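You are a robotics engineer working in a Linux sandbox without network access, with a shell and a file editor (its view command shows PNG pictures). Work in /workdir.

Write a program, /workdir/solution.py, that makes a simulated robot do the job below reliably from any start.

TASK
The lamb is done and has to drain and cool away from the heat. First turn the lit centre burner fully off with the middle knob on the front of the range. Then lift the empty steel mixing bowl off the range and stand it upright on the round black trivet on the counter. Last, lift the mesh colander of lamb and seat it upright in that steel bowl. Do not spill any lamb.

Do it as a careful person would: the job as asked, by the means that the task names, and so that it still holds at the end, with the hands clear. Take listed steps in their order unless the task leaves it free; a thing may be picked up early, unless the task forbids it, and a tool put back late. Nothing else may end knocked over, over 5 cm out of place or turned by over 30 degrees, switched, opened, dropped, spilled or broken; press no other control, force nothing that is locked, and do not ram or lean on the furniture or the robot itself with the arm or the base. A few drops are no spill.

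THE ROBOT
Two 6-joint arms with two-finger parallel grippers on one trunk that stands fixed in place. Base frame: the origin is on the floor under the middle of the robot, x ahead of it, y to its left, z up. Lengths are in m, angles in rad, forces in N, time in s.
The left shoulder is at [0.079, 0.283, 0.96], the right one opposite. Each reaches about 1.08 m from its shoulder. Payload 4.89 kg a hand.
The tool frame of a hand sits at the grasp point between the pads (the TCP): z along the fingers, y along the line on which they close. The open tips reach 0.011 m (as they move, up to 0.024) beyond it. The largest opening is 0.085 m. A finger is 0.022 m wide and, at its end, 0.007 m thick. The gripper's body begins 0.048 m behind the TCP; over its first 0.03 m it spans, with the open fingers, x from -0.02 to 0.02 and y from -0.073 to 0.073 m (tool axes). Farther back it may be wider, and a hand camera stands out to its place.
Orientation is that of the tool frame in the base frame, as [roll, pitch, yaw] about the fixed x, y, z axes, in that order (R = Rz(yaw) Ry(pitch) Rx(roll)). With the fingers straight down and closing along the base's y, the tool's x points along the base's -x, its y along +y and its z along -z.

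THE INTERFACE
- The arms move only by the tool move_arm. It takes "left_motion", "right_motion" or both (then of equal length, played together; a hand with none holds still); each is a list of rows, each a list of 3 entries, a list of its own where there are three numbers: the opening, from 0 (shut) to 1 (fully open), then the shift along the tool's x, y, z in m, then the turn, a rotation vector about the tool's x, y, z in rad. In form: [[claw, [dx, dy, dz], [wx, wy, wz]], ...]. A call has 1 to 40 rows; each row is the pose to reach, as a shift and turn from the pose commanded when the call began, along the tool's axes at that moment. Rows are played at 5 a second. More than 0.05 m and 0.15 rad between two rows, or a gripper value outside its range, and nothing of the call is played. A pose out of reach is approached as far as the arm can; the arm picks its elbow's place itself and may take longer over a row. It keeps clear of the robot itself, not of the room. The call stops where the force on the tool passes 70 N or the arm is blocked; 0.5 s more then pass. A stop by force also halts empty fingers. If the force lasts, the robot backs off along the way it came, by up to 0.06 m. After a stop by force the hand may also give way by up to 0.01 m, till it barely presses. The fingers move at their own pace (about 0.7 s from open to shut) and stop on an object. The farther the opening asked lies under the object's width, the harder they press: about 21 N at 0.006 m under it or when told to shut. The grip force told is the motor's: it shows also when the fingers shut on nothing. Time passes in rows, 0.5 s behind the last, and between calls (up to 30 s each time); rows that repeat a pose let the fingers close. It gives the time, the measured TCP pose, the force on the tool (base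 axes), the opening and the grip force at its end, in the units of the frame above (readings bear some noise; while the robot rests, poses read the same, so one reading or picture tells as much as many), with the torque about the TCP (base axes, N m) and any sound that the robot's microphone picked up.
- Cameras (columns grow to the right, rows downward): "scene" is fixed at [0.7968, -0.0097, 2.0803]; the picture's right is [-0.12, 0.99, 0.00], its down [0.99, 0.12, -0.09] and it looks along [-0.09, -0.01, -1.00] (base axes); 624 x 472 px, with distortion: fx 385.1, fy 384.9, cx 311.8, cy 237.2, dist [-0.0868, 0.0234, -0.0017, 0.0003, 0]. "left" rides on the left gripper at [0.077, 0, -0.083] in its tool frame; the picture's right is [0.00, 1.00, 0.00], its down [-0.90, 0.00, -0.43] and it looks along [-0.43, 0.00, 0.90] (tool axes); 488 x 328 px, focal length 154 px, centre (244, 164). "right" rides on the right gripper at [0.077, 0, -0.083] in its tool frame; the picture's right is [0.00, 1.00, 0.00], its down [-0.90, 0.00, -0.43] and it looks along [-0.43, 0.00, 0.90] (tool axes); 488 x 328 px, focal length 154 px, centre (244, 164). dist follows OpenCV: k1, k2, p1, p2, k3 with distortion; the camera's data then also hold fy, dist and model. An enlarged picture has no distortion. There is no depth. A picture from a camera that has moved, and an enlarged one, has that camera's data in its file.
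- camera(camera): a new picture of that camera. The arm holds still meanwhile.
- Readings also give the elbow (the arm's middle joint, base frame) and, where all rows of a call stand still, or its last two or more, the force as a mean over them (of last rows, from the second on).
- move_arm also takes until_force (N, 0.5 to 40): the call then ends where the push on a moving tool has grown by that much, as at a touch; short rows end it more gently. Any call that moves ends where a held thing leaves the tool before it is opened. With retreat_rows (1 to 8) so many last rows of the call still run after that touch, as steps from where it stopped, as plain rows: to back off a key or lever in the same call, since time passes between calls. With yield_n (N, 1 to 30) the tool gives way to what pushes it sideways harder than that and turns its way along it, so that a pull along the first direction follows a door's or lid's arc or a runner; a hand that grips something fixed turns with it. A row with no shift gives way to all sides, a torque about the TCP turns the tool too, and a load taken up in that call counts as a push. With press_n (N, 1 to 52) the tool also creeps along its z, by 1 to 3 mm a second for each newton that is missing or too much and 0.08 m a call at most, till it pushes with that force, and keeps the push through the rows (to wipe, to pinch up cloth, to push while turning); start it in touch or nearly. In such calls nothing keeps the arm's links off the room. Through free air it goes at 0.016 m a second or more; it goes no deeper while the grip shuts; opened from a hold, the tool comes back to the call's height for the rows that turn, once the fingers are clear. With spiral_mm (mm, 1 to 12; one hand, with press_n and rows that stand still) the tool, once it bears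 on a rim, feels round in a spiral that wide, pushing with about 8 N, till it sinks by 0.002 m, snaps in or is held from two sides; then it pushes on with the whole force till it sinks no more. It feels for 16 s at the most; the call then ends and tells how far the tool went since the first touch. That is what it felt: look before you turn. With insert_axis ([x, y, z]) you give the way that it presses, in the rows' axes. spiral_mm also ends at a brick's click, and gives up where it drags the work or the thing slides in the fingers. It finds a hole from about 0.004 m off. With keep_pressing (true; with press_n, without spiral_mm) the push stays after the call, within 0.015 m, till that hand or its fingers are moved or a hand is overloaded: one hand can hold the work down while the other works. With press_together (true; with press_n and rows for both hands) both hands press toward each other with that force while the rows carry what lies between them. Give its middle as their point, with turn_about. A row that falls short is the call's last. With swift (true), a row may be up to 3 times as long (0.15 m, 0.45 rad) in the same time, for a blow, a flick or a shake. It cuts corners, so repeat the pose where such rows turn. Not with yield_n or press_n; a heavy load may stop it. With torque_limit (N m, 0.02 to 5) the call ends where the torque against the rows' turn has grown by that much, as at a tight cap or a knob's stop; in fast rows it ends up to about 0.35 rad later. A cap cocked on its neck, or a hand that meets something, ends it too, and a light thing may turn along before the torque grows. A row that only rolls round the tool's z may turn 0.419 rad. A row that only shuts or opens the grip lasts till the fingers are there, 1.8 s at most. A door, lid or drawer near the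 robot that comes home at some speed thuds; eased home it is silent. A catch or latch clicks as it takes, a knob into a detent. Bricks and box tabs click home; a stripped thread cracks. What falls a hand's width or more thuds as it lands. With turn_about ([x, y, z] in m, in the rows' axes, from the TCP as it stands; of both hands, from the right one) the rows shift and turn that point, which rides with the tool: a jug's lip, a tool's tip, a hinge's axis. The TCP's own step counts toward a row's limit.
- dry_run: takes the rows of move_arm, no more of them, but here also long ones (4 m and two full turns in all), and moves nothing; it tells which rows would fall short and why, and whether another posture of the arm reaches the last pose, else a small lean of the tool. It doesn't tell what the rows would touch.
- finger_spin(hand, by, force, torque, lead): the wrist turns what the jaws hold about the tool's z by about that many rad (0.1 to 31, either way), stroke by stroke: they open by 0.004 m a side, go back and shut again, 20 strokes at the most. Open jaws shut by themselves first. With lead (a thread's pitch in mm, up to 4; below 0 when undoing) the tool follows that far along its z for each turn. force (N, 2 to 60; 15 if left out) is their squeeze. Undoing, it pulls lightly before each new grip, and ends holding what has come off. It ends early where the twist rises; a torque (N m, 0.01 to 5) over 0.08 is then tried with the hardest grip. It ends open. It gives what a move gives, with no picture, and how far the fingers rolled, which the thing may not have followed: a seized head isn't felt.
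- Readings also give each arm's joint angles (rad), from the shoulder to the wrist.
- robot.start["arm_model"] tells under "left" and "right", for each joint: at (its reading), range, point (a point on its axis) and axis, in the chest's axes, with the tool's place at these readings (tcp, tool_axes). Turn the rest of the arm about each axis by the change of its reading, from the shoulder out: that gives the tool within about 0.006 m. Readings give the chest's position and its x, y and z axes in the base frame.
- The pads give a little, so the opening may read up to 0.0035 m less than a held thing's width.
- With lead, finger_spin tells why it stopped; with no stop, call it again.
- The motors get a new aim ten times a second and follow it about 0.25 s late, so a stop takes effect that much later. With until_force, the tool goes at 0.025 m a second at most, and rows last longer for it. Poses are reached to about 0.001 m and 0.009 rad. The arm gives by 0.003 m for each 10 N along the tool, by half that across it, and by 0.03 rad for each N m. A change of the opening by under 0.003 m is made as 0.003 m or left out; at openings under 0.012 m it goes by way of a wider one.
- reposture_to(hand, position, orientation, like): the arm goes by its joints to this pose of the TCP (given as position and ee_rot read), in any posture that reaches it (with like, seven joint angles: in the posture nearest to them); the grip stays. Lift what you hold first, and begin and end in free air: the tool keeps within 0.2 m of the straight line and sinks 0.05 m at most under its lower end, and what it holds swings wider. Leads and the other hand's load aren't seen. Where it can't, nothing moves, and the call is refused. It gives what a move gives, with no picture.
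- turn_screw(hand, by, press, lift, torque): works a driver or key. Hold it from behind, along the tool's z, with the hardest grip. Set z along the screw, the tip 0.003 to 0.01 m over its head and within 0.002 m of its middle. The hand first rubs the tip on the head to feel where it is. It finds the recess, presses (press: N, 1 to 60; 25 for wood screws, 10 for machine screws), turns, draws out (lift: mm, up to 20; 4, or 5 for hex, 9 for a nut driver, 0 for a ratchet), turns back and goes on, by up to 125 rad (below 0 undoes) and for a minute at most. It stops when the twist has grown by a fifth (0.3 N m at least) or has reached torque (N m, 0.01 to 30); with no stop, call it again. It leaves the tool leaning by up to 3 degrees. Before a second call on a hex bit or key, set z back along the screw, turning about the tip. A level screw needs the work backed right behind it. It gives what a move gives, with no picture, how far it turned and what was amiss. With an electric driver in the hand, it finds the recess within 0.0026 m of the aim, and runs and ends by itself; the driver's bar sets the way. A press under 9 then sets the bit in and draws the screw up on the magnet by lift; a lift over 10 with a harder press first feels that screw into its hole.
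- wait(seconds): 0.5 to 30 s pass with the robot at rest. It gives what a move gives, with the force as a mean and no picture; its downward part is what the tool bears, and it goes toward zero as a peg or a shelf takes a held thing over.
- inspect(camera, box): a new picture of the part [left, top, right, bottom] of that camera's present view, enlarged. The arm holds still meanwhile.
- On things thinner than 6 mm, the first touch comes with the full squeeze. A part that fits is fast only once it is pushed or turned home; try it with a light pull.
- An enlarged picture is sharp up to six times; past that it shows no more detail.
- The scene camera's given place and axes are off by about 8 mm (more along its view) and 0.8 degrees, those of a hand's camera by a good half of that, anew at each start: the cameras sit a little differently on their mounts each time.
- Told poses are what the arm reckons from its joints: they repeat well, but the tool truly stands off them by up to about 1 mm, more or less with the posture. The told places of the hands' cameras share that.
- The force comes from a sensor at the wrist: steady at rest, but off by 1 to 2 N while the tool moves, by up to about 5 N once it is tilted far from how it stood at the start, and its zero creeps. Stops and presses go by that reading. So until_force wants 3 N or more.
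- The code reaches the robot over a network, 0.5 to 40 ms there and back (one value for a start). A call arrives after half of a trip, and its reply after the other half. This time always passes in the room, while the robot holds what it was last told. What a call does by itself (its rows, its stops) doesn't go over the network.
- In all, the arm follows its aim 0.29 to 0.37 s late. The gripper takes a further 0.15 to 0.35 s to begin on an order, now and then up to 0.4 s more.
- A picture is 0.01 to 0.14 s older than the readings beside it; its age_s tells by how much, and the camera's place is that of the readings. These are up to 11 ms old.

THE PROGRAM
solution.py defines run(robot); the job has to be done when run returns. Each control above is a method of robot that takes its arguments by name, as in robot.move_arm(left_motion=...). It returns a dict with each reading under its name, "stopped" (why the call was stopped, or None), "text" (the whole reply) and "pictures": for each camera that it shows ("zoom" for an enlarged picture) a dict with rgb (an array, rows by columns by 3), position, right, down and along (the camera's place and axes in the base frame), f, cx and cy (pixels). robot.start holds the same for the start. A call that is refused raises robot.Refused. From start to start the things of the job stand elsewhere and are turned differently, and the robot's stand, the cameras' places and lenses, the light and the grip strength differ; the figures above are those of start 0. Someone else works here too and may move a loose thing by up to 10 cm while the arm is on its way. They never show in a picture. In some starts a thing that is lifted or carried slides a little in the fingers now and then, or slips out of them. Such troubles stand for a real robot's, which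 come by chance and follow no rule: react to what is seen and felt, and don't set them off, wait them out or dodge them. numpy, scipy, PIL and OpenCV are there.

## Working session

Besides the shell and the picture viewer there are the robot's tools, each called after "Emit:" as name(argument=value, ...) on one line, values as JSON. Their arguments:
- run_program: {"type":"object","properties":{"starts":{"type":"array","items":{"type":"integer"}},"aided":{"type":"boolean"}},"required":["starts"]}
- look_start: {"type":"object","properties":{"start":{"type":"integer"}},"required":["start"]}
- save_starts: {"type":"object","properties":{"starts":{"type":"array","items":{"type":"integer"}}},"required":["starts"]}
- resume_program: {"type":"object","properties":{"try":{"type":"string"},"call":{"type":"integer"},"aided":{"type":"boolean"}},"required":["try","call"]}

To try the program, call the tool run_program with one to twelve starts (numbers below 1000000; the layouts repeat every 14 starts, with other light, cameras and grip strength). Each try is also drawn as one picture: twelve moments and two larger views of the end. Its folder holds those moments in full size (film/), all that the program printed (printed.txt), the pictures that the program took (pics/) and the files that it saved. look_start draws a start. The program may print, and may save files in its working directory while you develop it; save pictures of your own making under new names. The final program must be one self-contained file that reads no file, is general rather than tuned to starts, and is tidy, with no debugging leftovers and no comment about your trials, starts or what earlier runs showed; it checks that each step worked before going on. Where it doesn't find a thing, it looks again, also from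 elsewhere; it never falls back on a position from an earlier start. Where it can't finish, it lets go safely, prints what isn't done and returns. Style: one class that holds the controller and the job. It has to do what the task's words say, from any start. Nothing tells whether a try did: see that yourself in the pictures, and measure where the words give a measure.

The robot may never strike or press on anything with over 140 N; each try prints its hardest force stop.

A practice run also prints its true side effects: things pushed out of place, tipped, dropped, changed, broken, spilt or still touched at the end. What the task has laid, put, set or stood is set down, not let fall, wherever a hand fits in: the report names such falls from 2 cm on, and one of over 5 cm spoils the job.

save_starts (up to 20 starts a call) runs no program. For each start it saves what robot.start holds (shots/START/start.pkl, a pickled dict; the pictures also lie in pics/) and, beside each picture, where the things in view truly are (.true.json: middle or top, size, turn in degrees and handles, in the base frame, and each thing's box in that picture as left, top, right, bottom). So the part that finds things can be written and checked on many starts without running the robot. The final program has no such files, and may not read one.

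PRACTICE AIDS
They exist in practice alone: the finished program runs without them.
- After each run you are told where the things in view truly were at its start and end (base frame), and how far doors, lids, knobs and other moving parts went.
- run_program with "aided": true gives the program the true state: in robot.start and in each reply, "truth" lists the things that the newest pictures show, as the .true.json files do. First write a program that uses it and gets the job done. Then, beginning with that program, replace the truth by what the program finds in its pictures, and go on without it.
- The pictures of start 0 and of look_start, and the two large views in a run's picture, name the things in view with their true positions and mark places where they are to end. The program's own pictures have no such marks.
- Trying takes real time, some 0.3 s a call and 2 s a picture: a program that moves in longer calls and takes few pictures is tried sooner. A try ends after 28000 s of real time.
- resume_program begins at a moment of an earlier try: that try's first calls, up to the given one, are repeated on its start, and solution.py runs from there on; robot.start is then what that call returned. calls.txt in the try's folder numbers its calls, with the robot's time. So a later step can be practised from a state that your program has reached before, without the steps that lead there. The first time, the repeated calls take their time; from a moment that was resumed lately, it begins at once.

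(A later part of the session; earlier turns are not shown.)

View /workdir/dev/m0.png

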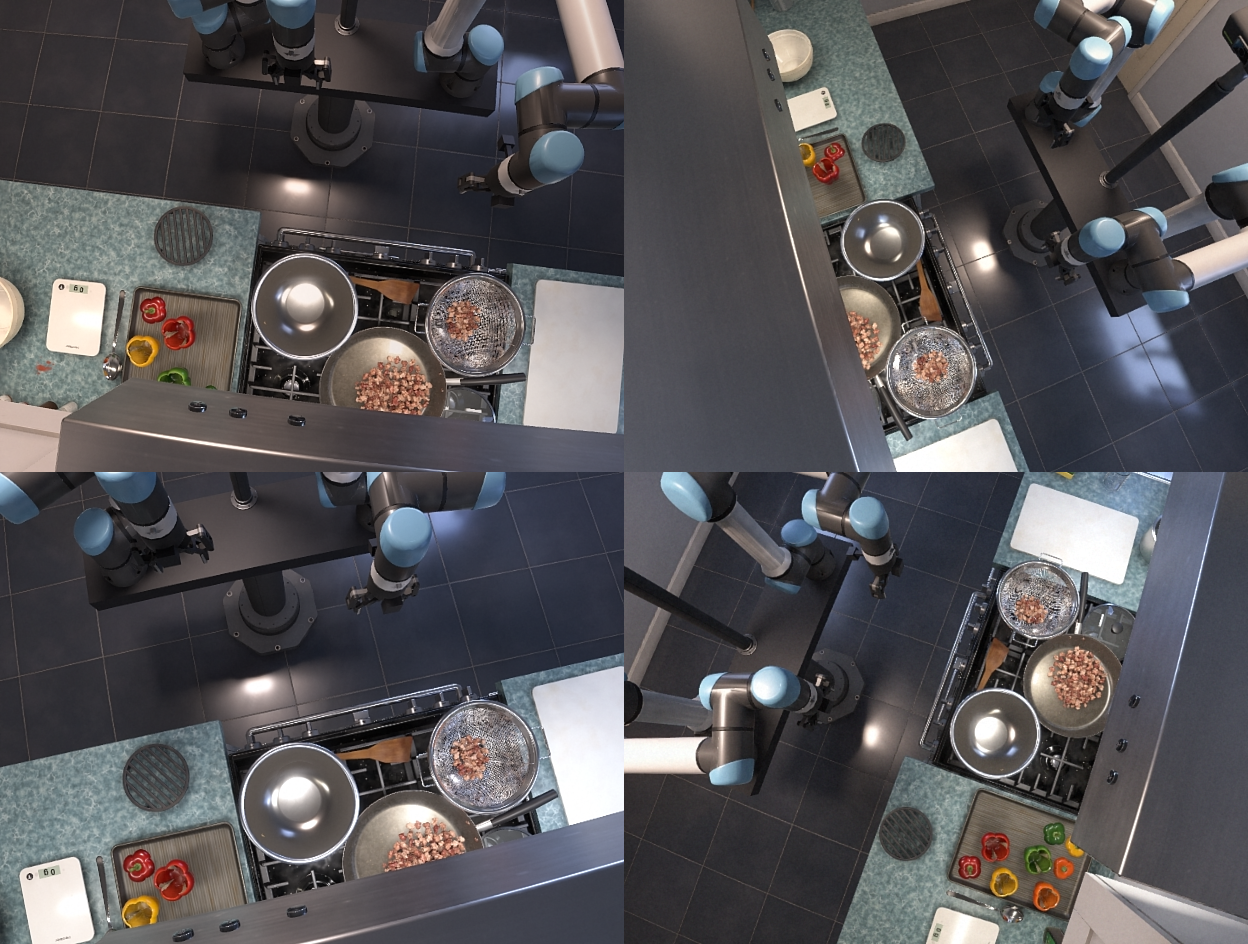

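View /workdir/dev/m4.png

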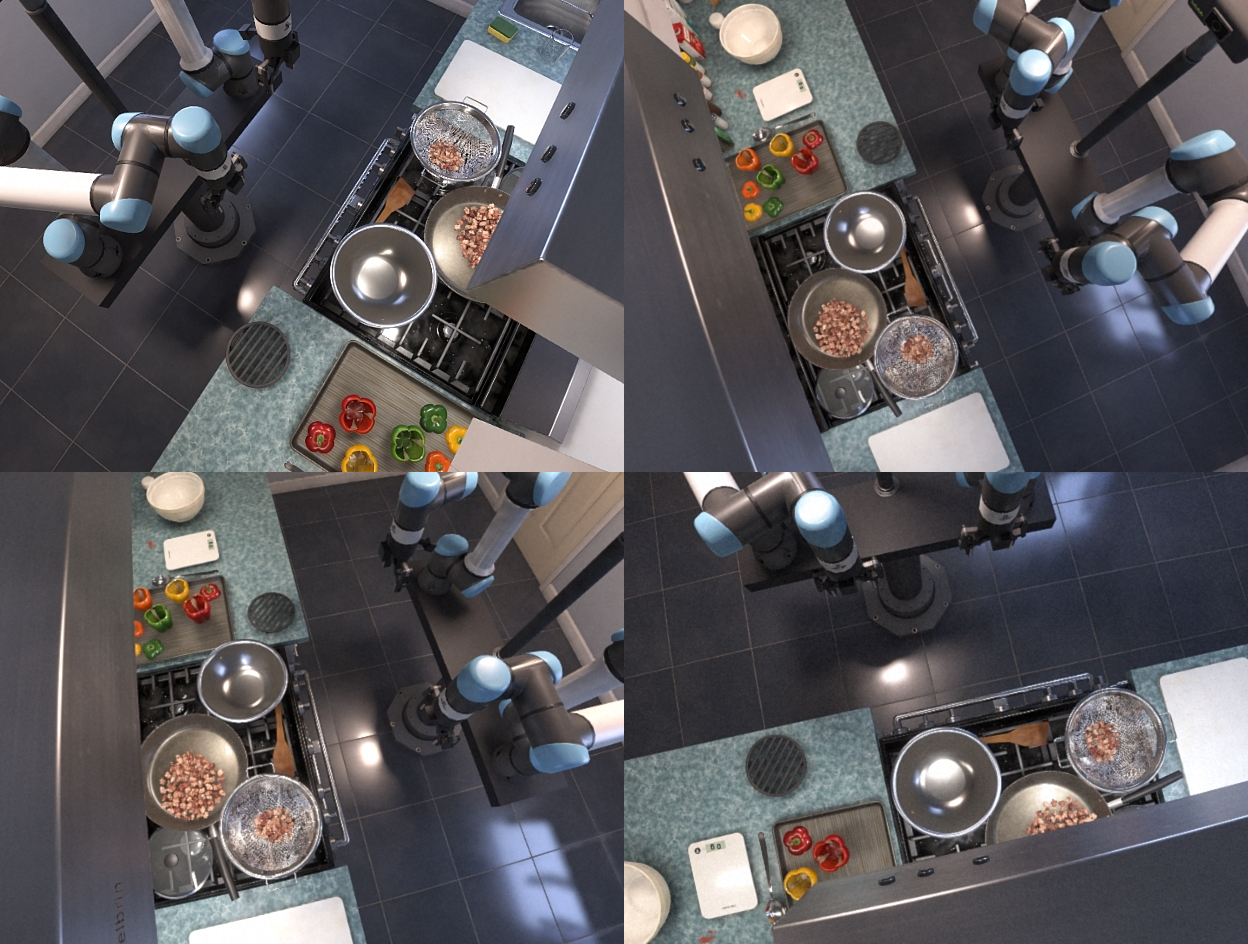

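View /workdir/dev/m8.png

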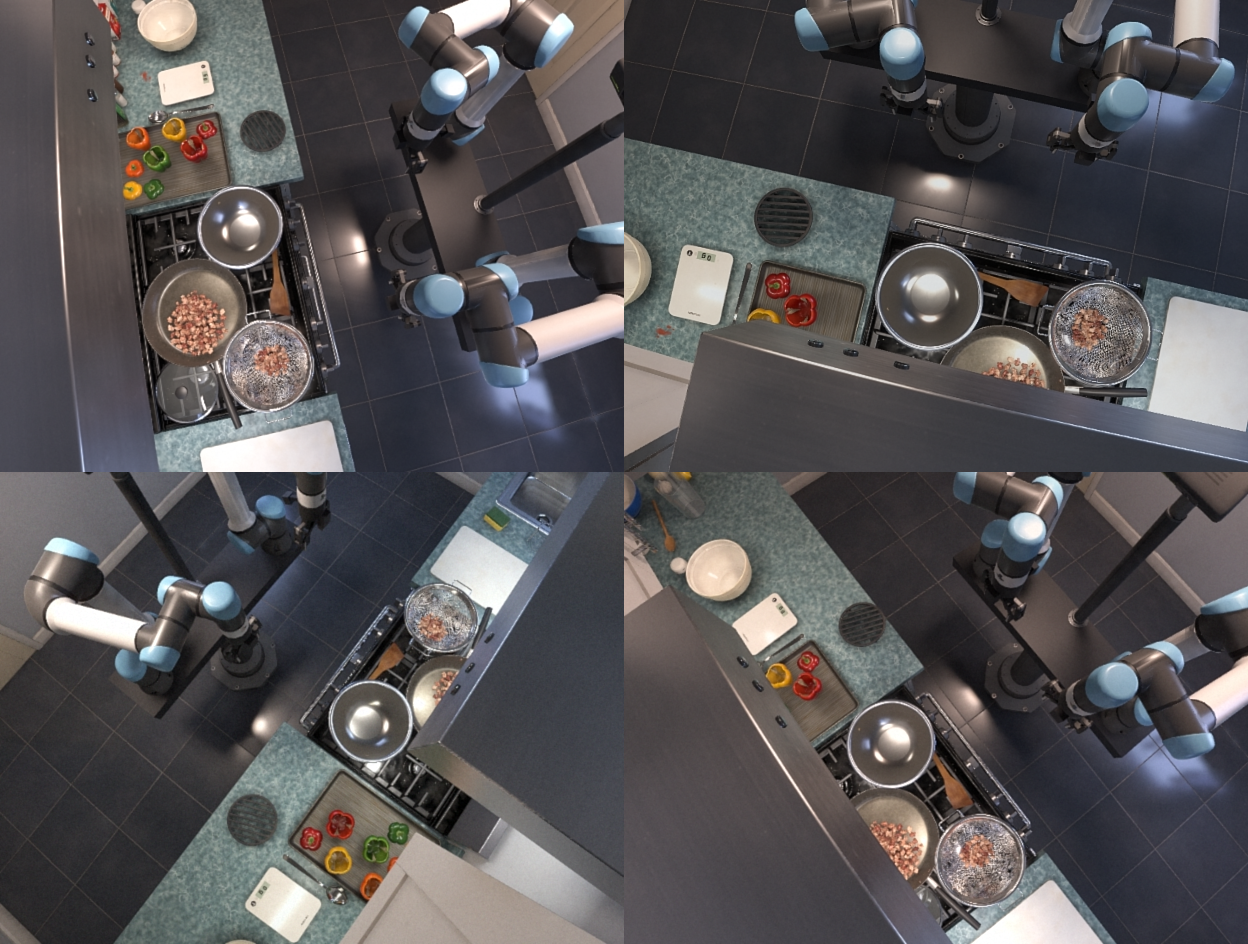

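View /workdir/dev/m12.png

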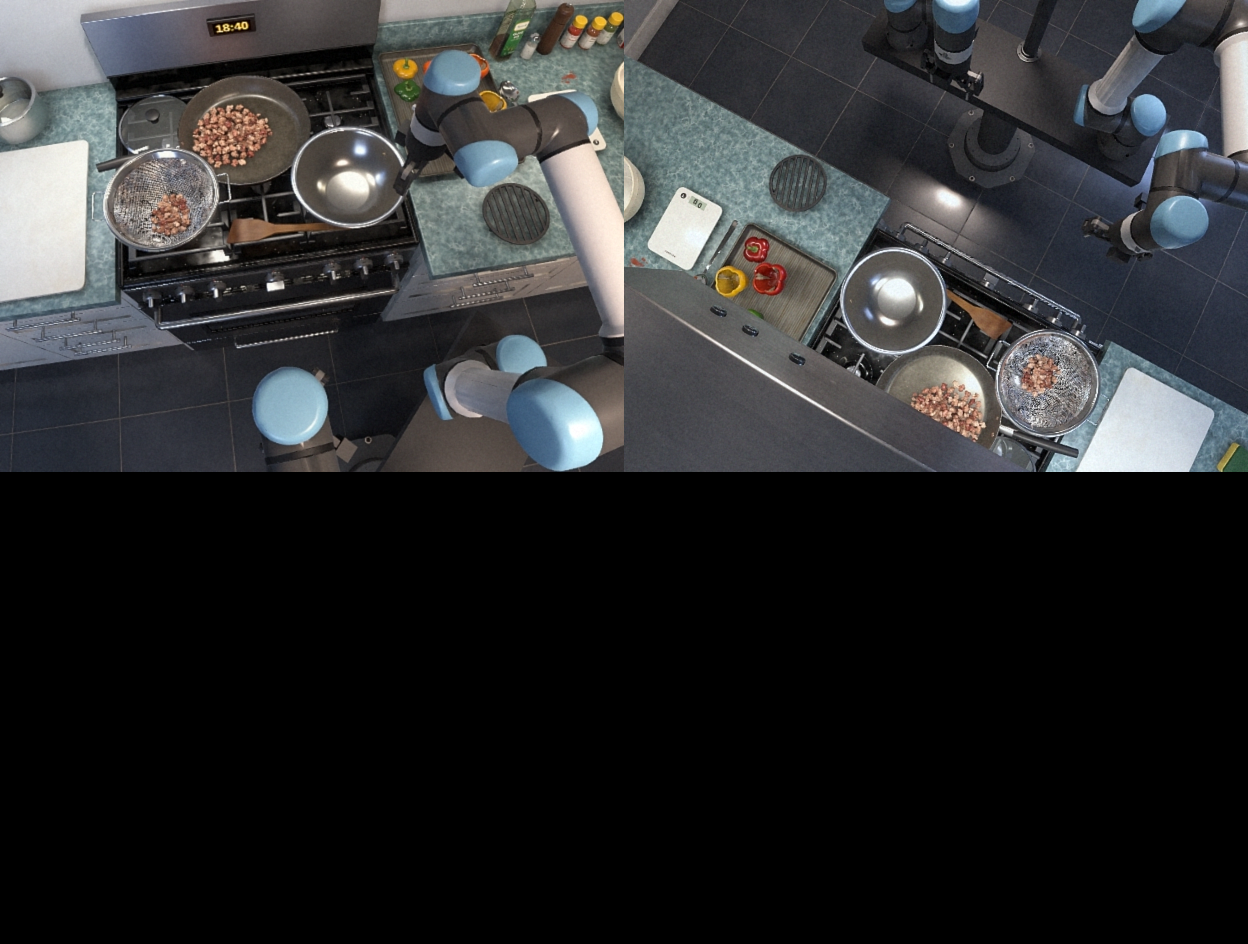

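```bash
cd /workdir; cat > dev/lib.py <<'E'
import numpy as np, cv2, pickle
from scipy.spatial.transform import Rotation as Rot
np.set_printoptions(precision=4, suppress=True, linewidth=160)
def unit(v):
    v=np.asarray(v,float); return v/np.linalg.norm(v)
def frame(z,x):
    z=unit(z); x=np.asarray(x,float); x=unit(x-z*(x@z)); return np.column_stack([x,np.cross(z,x),z])
class B:
    def __init__(s,robot):
        s.r=robot; s.last=robot.start; s.grip={'left':1.0,'right':1.0}
    def pose(s,h):
        return np.array(s.last[h+'_position']), Rot.from_euler('xyz',s.last[h+'_ee_rot']).as_matrix()
    def show(s,h,tag=''):
        l=s.last
        print(tag,h,'t',l['time_s'],'p',l[h+'_position'],'rot',l[h+'_ee_rot'],'F',l[h+'_force'],'T',l[h+'_torque'],'w',l[h+'_grip_width'],l[h+'_grasp_force'],'q',l[h+'_joint angles'],'stop',l['stopped'])
    def rows(s,h,p,R,g=None,step=0.04,turn=0.12):
        p0,R0=s.pose(h)
        if g is None: g=s.grip[h]
        d=R0.T@(np.asarray(p)-p0); w=Rot.from_matrix(R0.T@R).as_rotvec()
        n=int(max(1,np.ceil(np.linalg.norm(d)/step),np.ceil(np.linalg.norm(w)/turn)))
        return [[g,(d*k/n).tolist(),(w*k/n).tolist()] for k in range(1,n+1)]
    def go(s,h,p,R=None,g=None,step=0.04,turn=0.12,**kw):
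        if R is None: R=s.pose(h)[1]
        if g is not None: s.grip[h]=g
        while True:
            rows=s.rows(h,p,R,g,step,turn)
            s.last=s.r.move_arm(**{h+'_motion':rows[:40]},**kw)
            if len(rows)<=40 or s.last['stopped']: break
        s.show(h,'go')
        return s.last
    def hold(s,h,g,n=4,**kw):
        s.grip[h]=g
        s.last=s.r.move_arm(**{h+'_motion':[[g,[0,0,0],[0,0,0]]]*n},**kw); s.show(h,'hold'); return s.last
E
cat > dev/e1.py <<'E'
def run(robot):
    b=B(robot)
    r=b.go('left',[0.52,0.2,0.95],frame([1,0,-0.6],[0,0,1]))
    print(r['text']); print(r.keys(), r['pictures'].keys())
    r=b.go('left',[0.58,0.2,0.84],frame([1,0,0],[0,0,1]))
    r=robot.camera(camera='left'); print(r['text'])
    r=robot.inspect(camera='left',box=[184,110,304,190]); print(r['text']); print({k:v for k,v in r['pictures']['zoom'].items() if k!='rgb'}, r['pictures']['zoom']['rgb'].shape)
    r=b.go('left',[0.55,0.43,0.95],frame([1,0,0.3],[0,0,1]))
    r=robot.camera(camera='left')
    r=robot.inspect(camera='left',box=[144,90,344,230])
    r=b.go('right',[0.55,-0.05,0.95],frame([1,0,0.3],[0,0,1]))
    r=robot.camera(camera='right')
    r=robot.inspect(camera='right',box=[144,90,344,230])
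    r=robot.camera(camera='scene')
    r=robot.inspect(camera='scene',box=[400,250,560,400])
E
cat dev/lib.py dev/e1.py > solution.py
```

```text
(no output)
```

Emit:
run_program(starts=[0], aided=true)

```text
start 0: the program ran to its end; ended at 12 s after 12 calls; force stops 0; side effects: none; picture: runs/002_start0/film.png
truly, at the start (base frame, m): centre burner knob middle [0.715, 0.2, 0.832], turned to 90.0 degrees (shut 0.0, open 165.0); steel mixing bowl middle [0.891, -0.021, 0.99], turned -90.0 degrees; trivet middle [0.739, -0.41, 0.929], turned -165.0 degrees; mesh colander middle [0.881, 0.429, 1.009], turned -90.0 degrees; bowl top [0.891, -0.021, 0.949], turned -90.0 degrees; front left burner knob middle [0.715, 0.355, 0.832], turned to 0.0 degrees (shut 0.0, open 165.0); wooden spatula middle [0.81, 0.144, 0.949], turned 84.0 degrees; back left burner knob middle [0.715, 0.44, 0.832], turned to 0.0 degrees (shut 0.0, open 165.0); oven light knob middle [0.715, 0.525, 0.832], turned to 0.0 degrees (shut 0.0, open 90.0)
truly, at the end (base frame, m): centre burner knob middle [0.715, 0.2, 0.832], turned to 90.0 degrees (shut 0.0, open 165.0); steel mixing bowl middle [0.891, -0.021, 0.99], turned -90.0 degrees; trivet middle [0.739, -0.41, 0.929], turned -165.0 degrees; mesh colander middle [0.881, 0.429, 1.009], turned -90.0 degrees; bowl top [0.891, -0.021, 0.949], turned -90.0 degrees; front left burner knob middle [0.715, 0.355, 0.832], turned to 0.0 degrees (shut 0.0, open 165.0); front right burner knob middle [0.715, 0.045, 0.832], turned to 0.0 degrees (shut 0.0, open 165.0); wooden spatula middle [0.81, 0.144, 0.949], turned 84.0 degrees; back left burner knob middle [0.715, 0.44, 0.832], turned to 0.0 degrees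 (shut 0.0, open 165.0); back right burner knob middle [0.715, -0.04, 0.832], turned to 0.0 degrees (shut 0.0, open 165.0); oven light knob middle [0.715, 0.525, 0.832], turned to 0.0 degrees (shut 0.0, open 90.0); oven dial middle [0.715, -0.125, 0.832], turned to 0.0 degrees (shut 0.0, open 260.0); oven door middle [0.735, 0.201, 0.515], turned to -0.0 degrees (shut 0.0, open 88.0); large burner cap middle [0.911, 0.429, 0.908], turned -90.0 degrees; large burner cap middle [0.911, -0.029, 0.908], turned -90.0 degrees
truly, parts that move: centre burner knob turns from 0 (shut) to 165 (open) degrees: 90 at the start, 90 to 90 on the way, 90 at the end; front left burner knob turns from 0 (shut) to 165 (open) degrees: 0 at the start, 0 to 0 on the way, 0 at the end; back left burner knob turns from 0 (shut) to 165 (open) degrees: 0 at the start, 0 to 0 on the way, 0 at the end; oven light knob turns from 0 (shut) to 90 (open) degrees: 0 at the start, 0 to 0 on the way, 0 at the end; front right burner knob turns from 0 (shut) to 165 (open) degrees: 0 at the start, 0 to 0 on the way, 0 at the end; back right burner knob turns from 0 (shut) to 165 (open) degrees: 0 at the start, 0 to 0 on the way, 0 at the end; oven dial turns from 0 (shut) to 260 (open) degrees: 0 at the start, 0 to 0 on the way, 0 at the end; oven door turns from 0 (shut) to 88 (open) degrees: -0 at the start, -0 to -0 on the way, -0 at the end
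go left t 6.1 p [0.5203, 0.1997, 0.9499] rot [-3.138, -1.032, -0.001] F [-0.6, -0.2, -0.1] T [-0.04, -0.17, 0.01] w 0.0852 0.1 q [0.307, 0.325, 0.0, 2.51, 3.845, 1.834, -2.981] stop None
time_s: 6.1
left_position: [0.5203, 0.1997, 0.9499]
left_ee_rot: [-3.138, -1.032, -0.001]
left_force: [-0.6, -0.2, -0.1]
left_torque: [-0.04, -0.17, 0.01]
left_grip_width: 0.0852
left_grasp_force: 0.1
left_joint angles: [0.307, 0.325, 0.0, 2.51, 3.845, 1.834, -2.981]
left_elbow: [0.1871, 0.3718, 1.3631]
right_position: [0.3756, -0.0986, 1.2508]
right_ee_rot: [-3.141, 0.0, 3.141]
right_force: [0.8, 0.0, 0.2]
right_torque: [-0.01, 0.1, -0.01]
right_grip_width: 0.0852
right_grasp_force: 0.0
right_joint angles: [0.492, -0.108, 0.0, 1.395, 1.286, 1.571, 0.494]
right_elbow: [0.0161, -0.436, 1.3822]
left joints allow a turn about the tool's z of: [0.0, -5.934]
chest position: [-0.0, -0.0, 0.96]
chest axes: [[1.0, 0.0, -0.0001], [0.0, 1.0, 0.0], [0.0001, 0.0, 1.0]]
dict_keys(['stopped', 'text', 'time_s', 'left_position', 'left_ee_rot', 'left_force', 'left_torque', 'left_grip_width', 'left_grasp_force', 'left_joint angles', 'left_elbow', 'right_position', 'right_ee_rot', 'right_force', 'right_torque', 'right_grip_width', 'right_grasp_force', 'right_joint angles', 'right_elbow', "left joints allow a turn about the tool's z of", 'chest position', 'chest axes', 'truth', 'pictures']) dict_keys([])
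go left t 7.6 p [0.5633, 0.1985, 0.8691] rot [2.932, -1.407, 0.211] F [-1.4, -0.3, -0.4] T [-0.07, -0.23, 0.02] w 0.0852 0.0 q [0.298, 0.977, 0.0, 2.295, 4.676, 1.864, -3.058] stop None
taken
4.07 times; it has an f, cx and cy of its own
{'position': array([0.4935, 0.2007, 0.9582]), 'right': array([ 0.0022, -0.9994,  0.0344]), 'down': array([-0.5685, -0.0295, -0.8222]), 'along': array([ 0.8226, -0.0178, -0.5682]), 'f': 628.3, 'cx': 244.0, 'cy': 220.9, 'age_s': 0.053} (328, 488, 3)
go left t 8.6 p [0.5614, 0.22, 0.877] rot [2.733, -1.443, 0.419] F [-0.8, -0.3, -0.8] T [-0.09, -0.26, 0.03] w 0.0852 0.0 q [0.239, 0.991, 0.0, 2.32, 4.761, 1.815, -3.061] stop None
go right t 11.5 p [0.4438, -0.0794, 1.1328] rot [-2.214, -0.325, -2.506] F [-4.1, -0.3, 5.0] T [0.58, -0.1, 0.43] w 0.0852 0.1 q [0.819, 0.278, 0.0, 1.414, 1.161, 2.421, 0.267] stop None
```

```bash
cd /workdir; ls runs/002_start0 runs/002_start0/pics; cat runs/002_start0/calls.txt | cut -c1-400
```

```text
runs/002_start0:
calls.txt
film
film.png
pics
printed.txt
solution.py

runs/002_start0/pics:
000_left.json
000_left.png
000_right.json
000_right.png
000_scene.json
000_scene.png
004_left.json
004_left.png
005_zoom.json
005_zoom.png
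007_left.json
007_left.png
008_zoom.json
008_zoom.png
011_right.json
011_right.png
012_zoom.json
012_zoom.png
013_scene.json
013_scene.png
014_zoom.json
014_zoom.png
1 6.1 s move_arm
2 7.6 s move_arm
3 7.6 s camera
4 7.7 s inspect
5 8.6 s move_arm
6 8.6 s camera
7 8.6 s inspect
8 11.5 s move_arm
9 11.5 s camera
10 11.6 s inspect
11 11.6 s camera
12 11.6 s inspect
```

View /workdir/runs/002_start0/film.png

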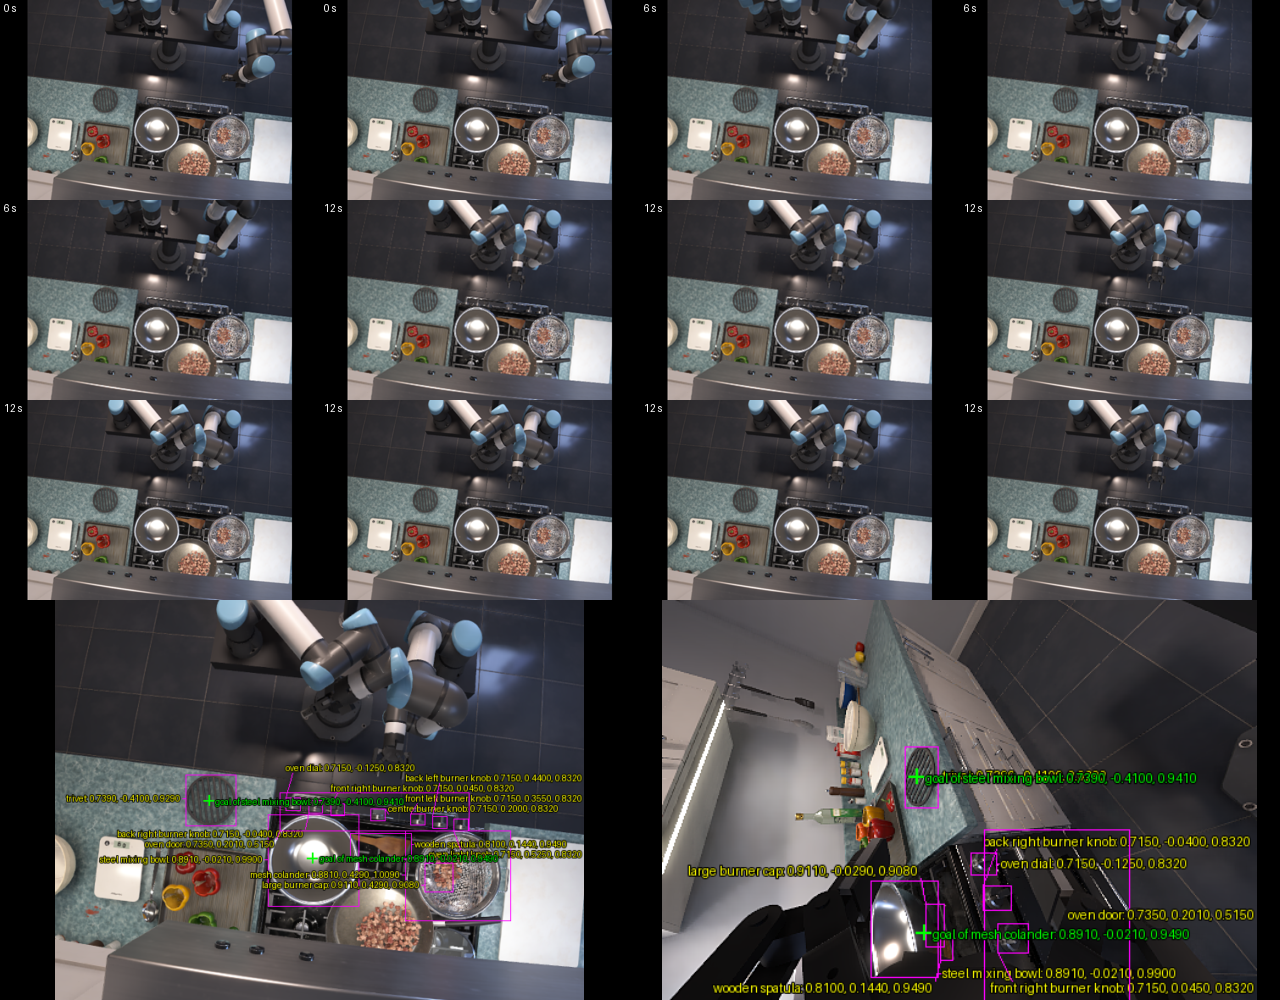

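```bash
cd /workdir; cat > dev/mont.py <<'E'
import sys
from PIL import Image
out=sys.argv[1]; nc=int(sys.argv[2]); fs=sys.argv[3:]
ims=[Image.open(f).convert('RGB') for f in fs]
w=max(i.width for i in ims); h=max(i.height for i in ims)
W=Image.new('RGB',(w*nc,h*((len(ims)+nc-1)//nc)))
for k,i in enumerate(ims): W.paste(i,(w*(k%nc),h*(k//nc)))
W.save(out)
E
P=runs/002_start0/pics; python3 dev/mont.py dev/v.png 2 $P/004_left.png $P/005_zoom.png $P/007_left.png $P/014_zoom.png
```

```text
(no output)
```

View /workdir/dev/v.png

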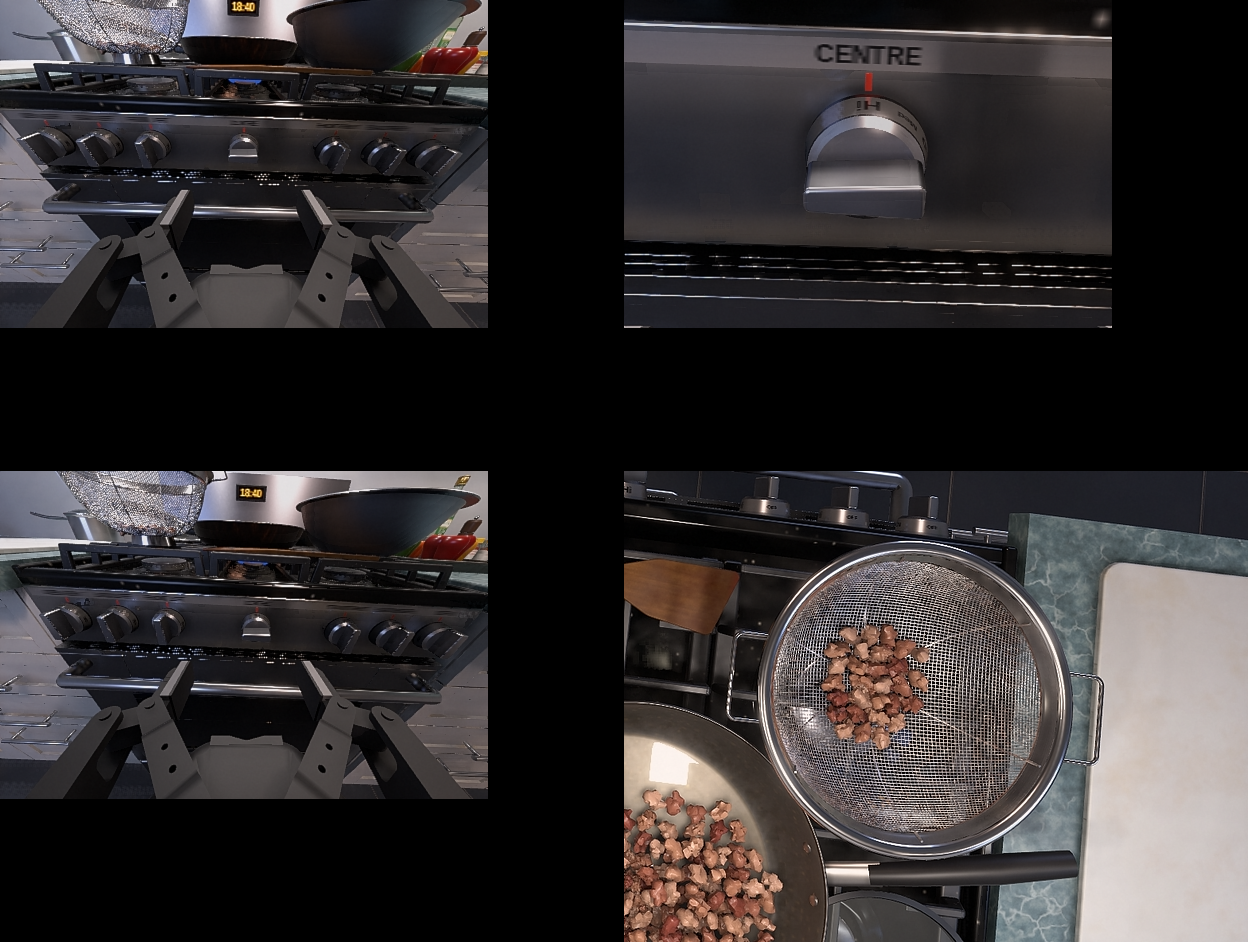

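```bash
cd /workdir; cat > dev/kin.py <<'E'
UP=np.array([0,0,1.0])
LIM=np.array([[-2.96706, 2.96706], [-1.65806, 1.95477], [0.0, 0.0], [0.03491, 2.86234], [-1.15192, 4.76475], [-2.96706, 2.96706], [-3.05433, 3.05433]])
def ik(h,p,R,flip):
    s=1 if h=='left' else -1
    z=R[:,2]; c=np.asarray(p)-0.242*z-np.array([0.06,0.42*s,0.96])
    r=np.hypot(c[0],c[1])
    if r<0.14: return None
    phi=np.arctan2(c[1],c[0])+s*np.arcsin(0.134/r)
    e=np.array([np.cos(phi),np.sin(phi),0]); n=np.array([-e[1],e[0],0])
    q5=np.arccos(np.clip(-s*(z@n),-1,1))*(-1 if flip else 1)
    if abs(np.sin(q5))<1e-3: return None
    v=(z-(z@n)*n)/np.sin(q5); u=np.cross(v,n)
    w=c-0.1*u; a,b=w@e,w[2]
    c3=(a*a+b*b-0.425**2-0.392**2)/(2*0.425*0.392)
    if abs(c3)>1: return None
    q3=np.arccos(c3); q1=np.arctan2(a,b)-np.arctan2(0.392*np.sin(q3),0.425+0.392*np.cos(q3))
    q4=np.arctan2(u[2],u@e)+q1+q3; q4=(q4-1.806+np.pi)%(2*np.pi)-np.pi+1.806
    x=R[:,0]; q6=np.arctan2(np.cross(-u,x)@(-s*z),-u@x)
    return np.array([-s*phi,q1,0,q3,q4,q5,q6])
def euler(R): return Rot.from_matrix(R).as_euler('xyz').tolist()
E
cat > dev/t.py <<'E'
exec(open('dev/lib.py').read()); exec(open('dev/kin.py').read())
E_=lambda r:Rot.from_euler('xyz',r).as_matrix()
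print(ik('left',[0.5633, 0.1985, 0.8691],E_([2.932, -1.407, 0.211]),0),[0.298, 0.977, 0.0, 2.295, 4.676, 1.864, -3.058])
print(ik('right',[0.4438, -0.0794, 1.1328],E_([-2.214, -0.325, -2.506]),0),[0.819, 0.278, 0.0, 1.414, 1.161, 2.421, 0.267])
for k,ax in [([0.66,0.2,0.832],[1,0,0]),([0.76,0.2,0.832],[1,0,0]),([0.71,0.15,0.832],[1,0,0]),([0.71,0.25,0.832],[1,0,0]),([0.645,-0.292,0.832],[.707,-.707,0])]:
  for h in('left','right'):
    for f in (0,1):
      for back in (0,0.12):
        print(k,h,f,back,ik(h,np.array(k)-back*np.array(ax),frame(ax,UP),f))
E
python3 dev/t.py
```

```text
[ 0.2974  0.9772  0.      2.2958  4.6764  1.8629 -3.0586] [0.298, 0.977, 0.0, 2.295, 4.676, 1.864, -3.058]
[0.8193 0.2778 0.     1.4148 1.1607 2.4215 0.2657] [0.819, 0.278, 0.0, 1.414, 1.161, 2.421, 0.267]
[0.66, 0.2, 0.832] left 0 0 [0.2265 1.1748 0.     1.9511 4.6967 1.7973 3.1416]
[0.66, 0.2, 0.832] left 0 0.12 [ 0.3199  1.2091  0.      2.1968 -1.3065  1.8907  3.1416]
[0.66, 0.2, 0.832] left 1 0 [ 0.2265  0.6515  0.      2.1234  1.2041 -1.7973  0.    ]
[0.66, 0.2, 0.832] left 1 0.12 [ 0.3199  0.5678  0.      2.4032  1.4002 -1.8907  0.    ]
[0.66, 0.2, 0.832] right 0 0 [0.8589 1.4633 0.     0.88   3.9141 2.4297 3.1416]
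[0.66, 0.2, 0.832] right 0 0.12 [1.0011 1.3664 0.     1.1346 4.0718 2.5719 3.1416]
[0.66, 0.2, 0.832] right 1 0 [ 0.8589  1.1013  0.      1.0661  0.5967 -2.4297  0.    ]
[0.66, 0.2, 0.832] right 1 0.12 [ 1.0011  0.9952  0.      1.2986  0.723  -2.5719  0.    ]
[0.76, 0.2, 0.832] left 0 0 [0.1809 1.2033 0.     1.6975 4.4716 1.7517 3.1416]
[0.76, 0.2, 0.832] left 0 0.12 [0.2383 1.1751 0.     1.9966 4.7424 1.8091 3.1416]
[0.76, 0.2, 0.832] left 1 0 [ 0.1809  0.7544  0.      1.8546  1.0382 -1.7517  0.    ]
[0.76, 0.2, 0.832] left 1 0.12 [ 0.2383  0.6343  0.      2.1733  1.2368 -1.8091  0.    ]
[0.76, 0.2, 0.832] right 0 0 [0.7598 1.6274 0.     0.4906 3.6888 2.3306 3.1416]
[0.76, 0.2, 0.832] right 0 0.12 [0.8808 1.4423 0.     0.933  3.9462 2.4516 3.1416]
[0.76, 0.2, 0.832] right 1 0 [ 0.7598  1.2463  0.      0.7548  0.4303 -2.3306  0.    ]
[0.76, 0.2, 0.832] right 1 0.12 [ 0.8808  1.0797  0.      1.1133  0.6221 -2.4516  0.    ]
[0.71, 0.15, 0.832] left 0 0 [0.3072 1.1933 0.     1.7546 4.5187 1.878  3.1416]
[0.71, 0.15, 0.832] left 0 0.12 [0.4068 1.1761 0.     2.0191 4.7659 1.9776 3.1416]
[0.71, 0.15, 0.832] left 1 0 [ 0.3072  0.7305  0.      1.9139  1.0737 -1.878   0.    ]
[0.71, 0.15, 0.832] left 1 0.12 [ 0.4068  0.626   0.      2.1983  1.2534 -1.9776  0.    ]
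[0.71, 0.15, 0.832] right 0 0 [0.7572 1.4318 0.     0.96   3.9626 2.328  3.1416]
[0.71, 0.15, 0.832] right 0 0.12 [0.8916 1.3288 0.     1.242  4.1416 2.4623 3.1416]
[0.71, 0.15, 0.832] right 1 0 [ 0.7572  1.0685  0.      1.1375  0.6352 -2.328   0.    ]
[0.71, 0.15, 0.832] right 1 0.12 [ 0.8916  0.9493  0.      1.4008  0.7792 -2.4623  0.    ]
[0.71, 0.25, 0.832] left 0 0 [0.0868 1.1773 0.     1.8911 4.6392 1.6576 3.1416]
[0.71, 0.25, 0.832] left 0 0.12 [0.121  1.2011 0.     2.1718 4.9437 1.6918 3.1416]
[0.71, 0.25, 0.832] left 1 0 [ 0.0868  0.675   0.      2.0584  1.1626 -1.6576  0.    ]
[0.71, 0.25, 0.832] left 1 0.12 [ 0.121   0.5748  0.      2.3734  1.3774 -1.6918  0.    ]
[0.71, 0.25, 0.832] right 0 0 [0.8522 1.6988 0.     0.3311 3.6007 2.423  3.1416]
[0.71, 0.25, 0.832] right 0 0.12 [0.98   1.4947 0.     0.8023 3.8678 2.5508 3.1416]
[0.71, 0.25, 0.832] right 1 0 [ 0.8522  1.2924  0.      0.6567  0.3783 -2.423   0.    ]
[0.71, 0.25, 0.832] right 1 0.12 [ 0.98    1.1325  0.      0.9987  0.5604 -2.5508  0.    ]
[0.645, -0.292, 0.832] left 0 0 [0.7196 1.3946 0.     1.0576 4.023  1.505  3.1416]
[0.645, -0.292, 0.832] left 0 0.12 [0.7052 1.2433 0.     1.5228 4.337  1.4906 3.1416]
[0.645, -0.292, 0.832] left 1 0 [ 0.7196  1.0278  0.      1.2268  0.6837 -1.505   0.    ]
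[0.645, -0.292, 0.832] left 1 0.12 [ 0.7052  0.8286  0.      1.6767  0.9345 -1.4906  0.    ]
[0.645, -0.292, 0.832] right 0 0 [0.3603 1.2048 0.     1.6896 4.4652 2.7165 3.1416]
[0.645, -0.292, 0.832] right 0 0.12 [0.5941 1.2019 0.     1.705  4.4777 2.9503 3.1416]
[0.645, -0.292, 0.832] right 1 0 [ 0.3603  0.7577  0.      1.8465  1.0333 -2.7165  0.    ]
[0.645, -0.292, 0.832] right 1 0.12 [ 0.5941  0.7512  0.      1.8623  1.0428 -2.9503  0.    ]
```

```bash
cd /workdir; cat >> dev/lib.py <<'E'
    def repo(s,h,p,R,flip):
        q=ik(h,p,R,flip)
        s.last=s.r.reposture_to(hand=h,position=list(map(float,p)),orientation=euler(R),like=q.tolist()); s.show(h,'repo'); s.note(); return s.last
    def note(s):
        for l in s.last['text'].split('\n'):
            if not l.startswith(('left_','right_','chest','time_s')): print('   >',l)
    def truth(s,name,r=None):
        for t in (r or s.last)['truth']:
            if t['name']==name: return t
    def zoom(s,h,p,half):
        c=s.r.camera(camera=h)['pictures'][h]
        d=np.array(p)-c['position']; u=c['cx']+c['f']*(d@c['right'])/(d@c['along']); v=c['cy']+c['f']*(d@c['down'])/(d@c['along'])
        return s.r.inspect(camera=h,box=[int(max(0,u-half*1.488)),int(max(0,v-half)),int(min(488,u+half*1.488)),int(min(328,v+half))])
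E
cat > dev/e2.py <<'E'
def run(robot):
    b=B(robot)
    print(robot.start['truth'][:1])
    b.go('right',[0.38,-0.4,1.25])
    K=np.array([0.715,0.2,0.832])
    b.repo('left',[0.50,0.3,1.1],frame([1,0,0],UP),1)
    b.go('left',[0.56,0.43,1.05],frame([1,0,0.3],UP))
    b.zoom('left',[0.881,0.429,1.01],55)
    b.go('left',[0.56,0.0,1.0],frame([1,0,0.3],UP))
    b.zoom('left',[0.891,-0.021,0.99],55)
    b.go('left',[0.55,0.2,0.86],frame([1,0,0],UP))
    b.zoom('left',K,30)
    b.go('left',[0.62,0.2,0.832],frame([1,0,0],UP))
    b.zoom('left',K,40)
    b.go('left',[0.62,0.2,0.832],frame([1,0,0],[0,1,0]),g=0.5)
    b.zoom('left',K,40)
    b.go('left',[0.68,0.2,0.832],until_force=5);b.note()
    b.go('left',[0.70,0.2,0.832],until_force=5);b.note()
    b.zoom('left',K,60)
    b.hold('left',0);b.note()
    b.zoom('left',K,60)
    rows=[[0,[0,0,0],[0,0,0.06*k]] for k in range(1,29)]
    b.last=robot.move_arm(left_motion=rows,torque_limit=0.5); b.show('left'); b.note()
    r=b.zoom('left',K,60); print(b.truth('centre burner knob',r))
    b.hold('left',0.5);b.note()
    b.go('left',[0.58,0.2,0.832])
    b.go('left',[0.55,0.2,0.86],frame([1,0,0],UP))
    r=b.zoom('left',K,30); print(b.truth('centre burner knob',r))
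    b.go('left',[0.50,0.3,1.1],frame([1,0,0],UP))
    b.repo('left',[0.50,0.35,1.2],frame([0,0,-1],[-1,0,0]),0)
E
cat dev/lib.py dev/kin.py dev/e2.py > solution.py
```

```text
(no output)
```

Emit:
run_program(starts=[0], aided=true)

```text
start 0: the program ran to its end; ended at 42 s after 34 calls; force stops 0; side effects: none; picture: runs/003_start0/film.png
truly, at the start (base frame, m): centre burner knob middle [0.715, 0.2, 0.832], turned to 90.0 degrees (shut 0.0, open 165.0); steel mixing bowl middle [0.891, -0.021, 0.99], turned -90.0 degrees; trivet middle [0.739, -0.41, 0.929], turned -165.0 degrees; mesh colander middle [0.881, 0.429, 1.009], turned -90.0 degrees; bowl top [0.891, -0.021, 0.949], turned -90.0 degrees; front left burner knob middle [0.715, 0.355, 0.832], turned to 0.0 degrees (shut 0.0, open 165.0); wooden spatula middle [0.81, 0.144, 0.949], turned 84.0 degrees; back left burner knob middle [0.715, 0.44, 0.832], turned to 0.0 degrees (shut 0.0, open 165.0); oven light knob middle [0.715, 0.525, 0.832], turned to 0.0 degrees (shut 0.0, open 90.0)
truly, at the end (base frame, m): centre burner knob middle [0.715, 0.2, 0.832], turned to -0.0 degrees (shut 0.0, open 165.0); steel mixing bowl middle [0.891, -0.021, 0.99], turned -90.0 degrees; trivet middle [0.739, -0.41, 0.929], turned -165.0 degrees; mesh colander middle [0.881, 0.429, 1.009], turned -90.0 degrees; bowl top [0.891, -0.021, 0.949], turned -90.0 degrees; front left burner knob middle [0.715, 0.355, 0.832], turned to 0.0 degrees (shut 0.0, open 165.0); back left burner knob middle [0.715, 0.44, 0.832], turned to 0.0 degrees (shut 0.0, open 165.0); wooden spatula middle [0.81, 0.144, 0.949], turned 84.0 degrees
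truly, parts that move: centre burner knob turns from 0 (shut) to 165 (open) degrees: 90 at the start, -0 to 91.9 on the way, -0 at the end; front left burner knob turns from 0 (shut) to 165 (open) degrees: 0 at the start, 0 to 0 on the way, 0 at the end; back left burner knob turns from 0 (shut) to 165 (open) degrees: 0 at the start, 0 to 0 on the way, 0 at the end; oven light knob turns from 0 (shut) to 90 (open) degrees: 0 at the start, 0 to 0 on the way, 0 at the end; front right burner knob turns from 0 (shut) to 165 (open) degrees: 0 at the start, 0 to 0 on the way, 0 at the end; back right burner knob turns from 0 (shut) to 165 (open) degrees: 0 at the start, 0 to 0 on the way, 0 at the end; oven dial turns from 0 (shut) to 260 (open) degrees: 0 at the start, 0 to 0 on the way, 0 at the end; oven door turns from 0 (shut) to 88 (open) degrees: -0 at the start, -0 to -0 on the way, -0 at the end
ed by as much as was asked; the commanded pose now lies on the row's line, as far along as the tool got
   > left joints allow a turn about the tool's z of: [4.538, -1.396]
   > stopped in row 1 (left hand): the force on the tool changed by as much as was asked; the commanded pose now lies on the row's line, as far along as the tool got
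hold left t 24.9 p [0.6866, 0.1994, 0.8323] rot [1.573, 0.0, 1.567] F [-13.4, -0.4, 0.8] T [-0.08, -0.24, -0.09] w 0.0148 20.9 q [0.211, 0.675, 0.0, 2.054, 1.155, -1.778, 1.573] stop None
   > left joints allow a turn about the tool's z of: [4.538, -1.396]
 left t 31.3 p [0.6868, 0.1994, 0.8314] rot [-1.576, -1.515, -1.571] F [-1.9, 0.0, -0.8] T [-0.37, -0.21, -0.08] w 0.0148 20.4 q [0.211, 0.677, 0.0, 2.056, 1.162, -1.777, -0.056] stop stopped in row 28 (left hand): the torque grew by the amount asked; the commanded pose is now the measured one
   > left joints allow a turn about the tool's z of: [2.967, -2.967]
   > stopped in row 28 (left hand): the torque grew by the amount asked; the commanded pose is now the measured one
{'name': 'centre burner knob', 'centre': [0.715, 0.2, 0.832], 'handles': [[0.698, 0.2, 0.832]], 'moves': 'turns', 'axis': [-1.0, 0.0, 0.0], 'pivot': [0.732, 0.2, 0.832], 'now': -0.0, 'shut_open': [0.0, 165.0]}
hold left t 33.5 p [0.6868, 0.1994, 0.8314] rot [-1.592, -1.506, -1.555] F [-1.0, 0.1, -1.4] T [-0.1, -0.34, -0.05] w 0.0428 0.0 q [0.211, 0.677, 0.0, 2.056, 1.161, -1.777, -0.065] stop None
   > left joints allow a turn about the tool's z of: [2.967, -2.967]
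go left t 34.8 p [0.5803, 0.2002, 0.8318] rot [-1.608, -1.506, -1.539] F [-1.1, -0.8, -0.6] T [-0.1, -0.23, 0.07] w 0.0428 0.1 q [0.278, 0.588, 0.0, 2.316, 1.332, -1.843, -0.065] stop None
go left t 35.9 p [0.5497, 0.2006, 0.8601] rot [0.176, -1.566, 2.969] F [-0.7, -0.5, -1.4] T [-0.09, -0.35, 0.03] w 0.0428 0.0 q [0.311, 0.483, 0.0, 2.386, 1.304, -1.885, 0.0] stop None
{'name': 'centre burner knob', 'centre': [0.715, 0.2, 0.832], 'handles': [[0.698, 0.2, 0.832]], 'moves': 'turns', 'axis': [-1.0, 0.0, 0.0], 'pivot': [0.732, 0.2, 0.832], 'now': -0.0, 'shut_open': [0.0, 165.0]}
go left t 38.0 p [0.5009, 0.2989, 1.1001] rot [2.99, -1.566, 0.152] F [-1.0, -0.5, -1.2] T [-0.1, -0.32, 0.03] w 0.0428 0.0 q [-0.068, -0.419, 0.0, 2.374, 0.38, -1.503, 0.0] stop None
repo left t 42.4 p [0.4998, 0.3502, 1.1995] rot [-3.14, 0.002, 3.14] F [-0.4, -1.1, 0.0] T [0.15, -0.05, -0.01] w 0.0428 0.0 q [-0.15, -0.148, 0.0, 1.562, 1.415, 1.569, -0.15] stop None
```

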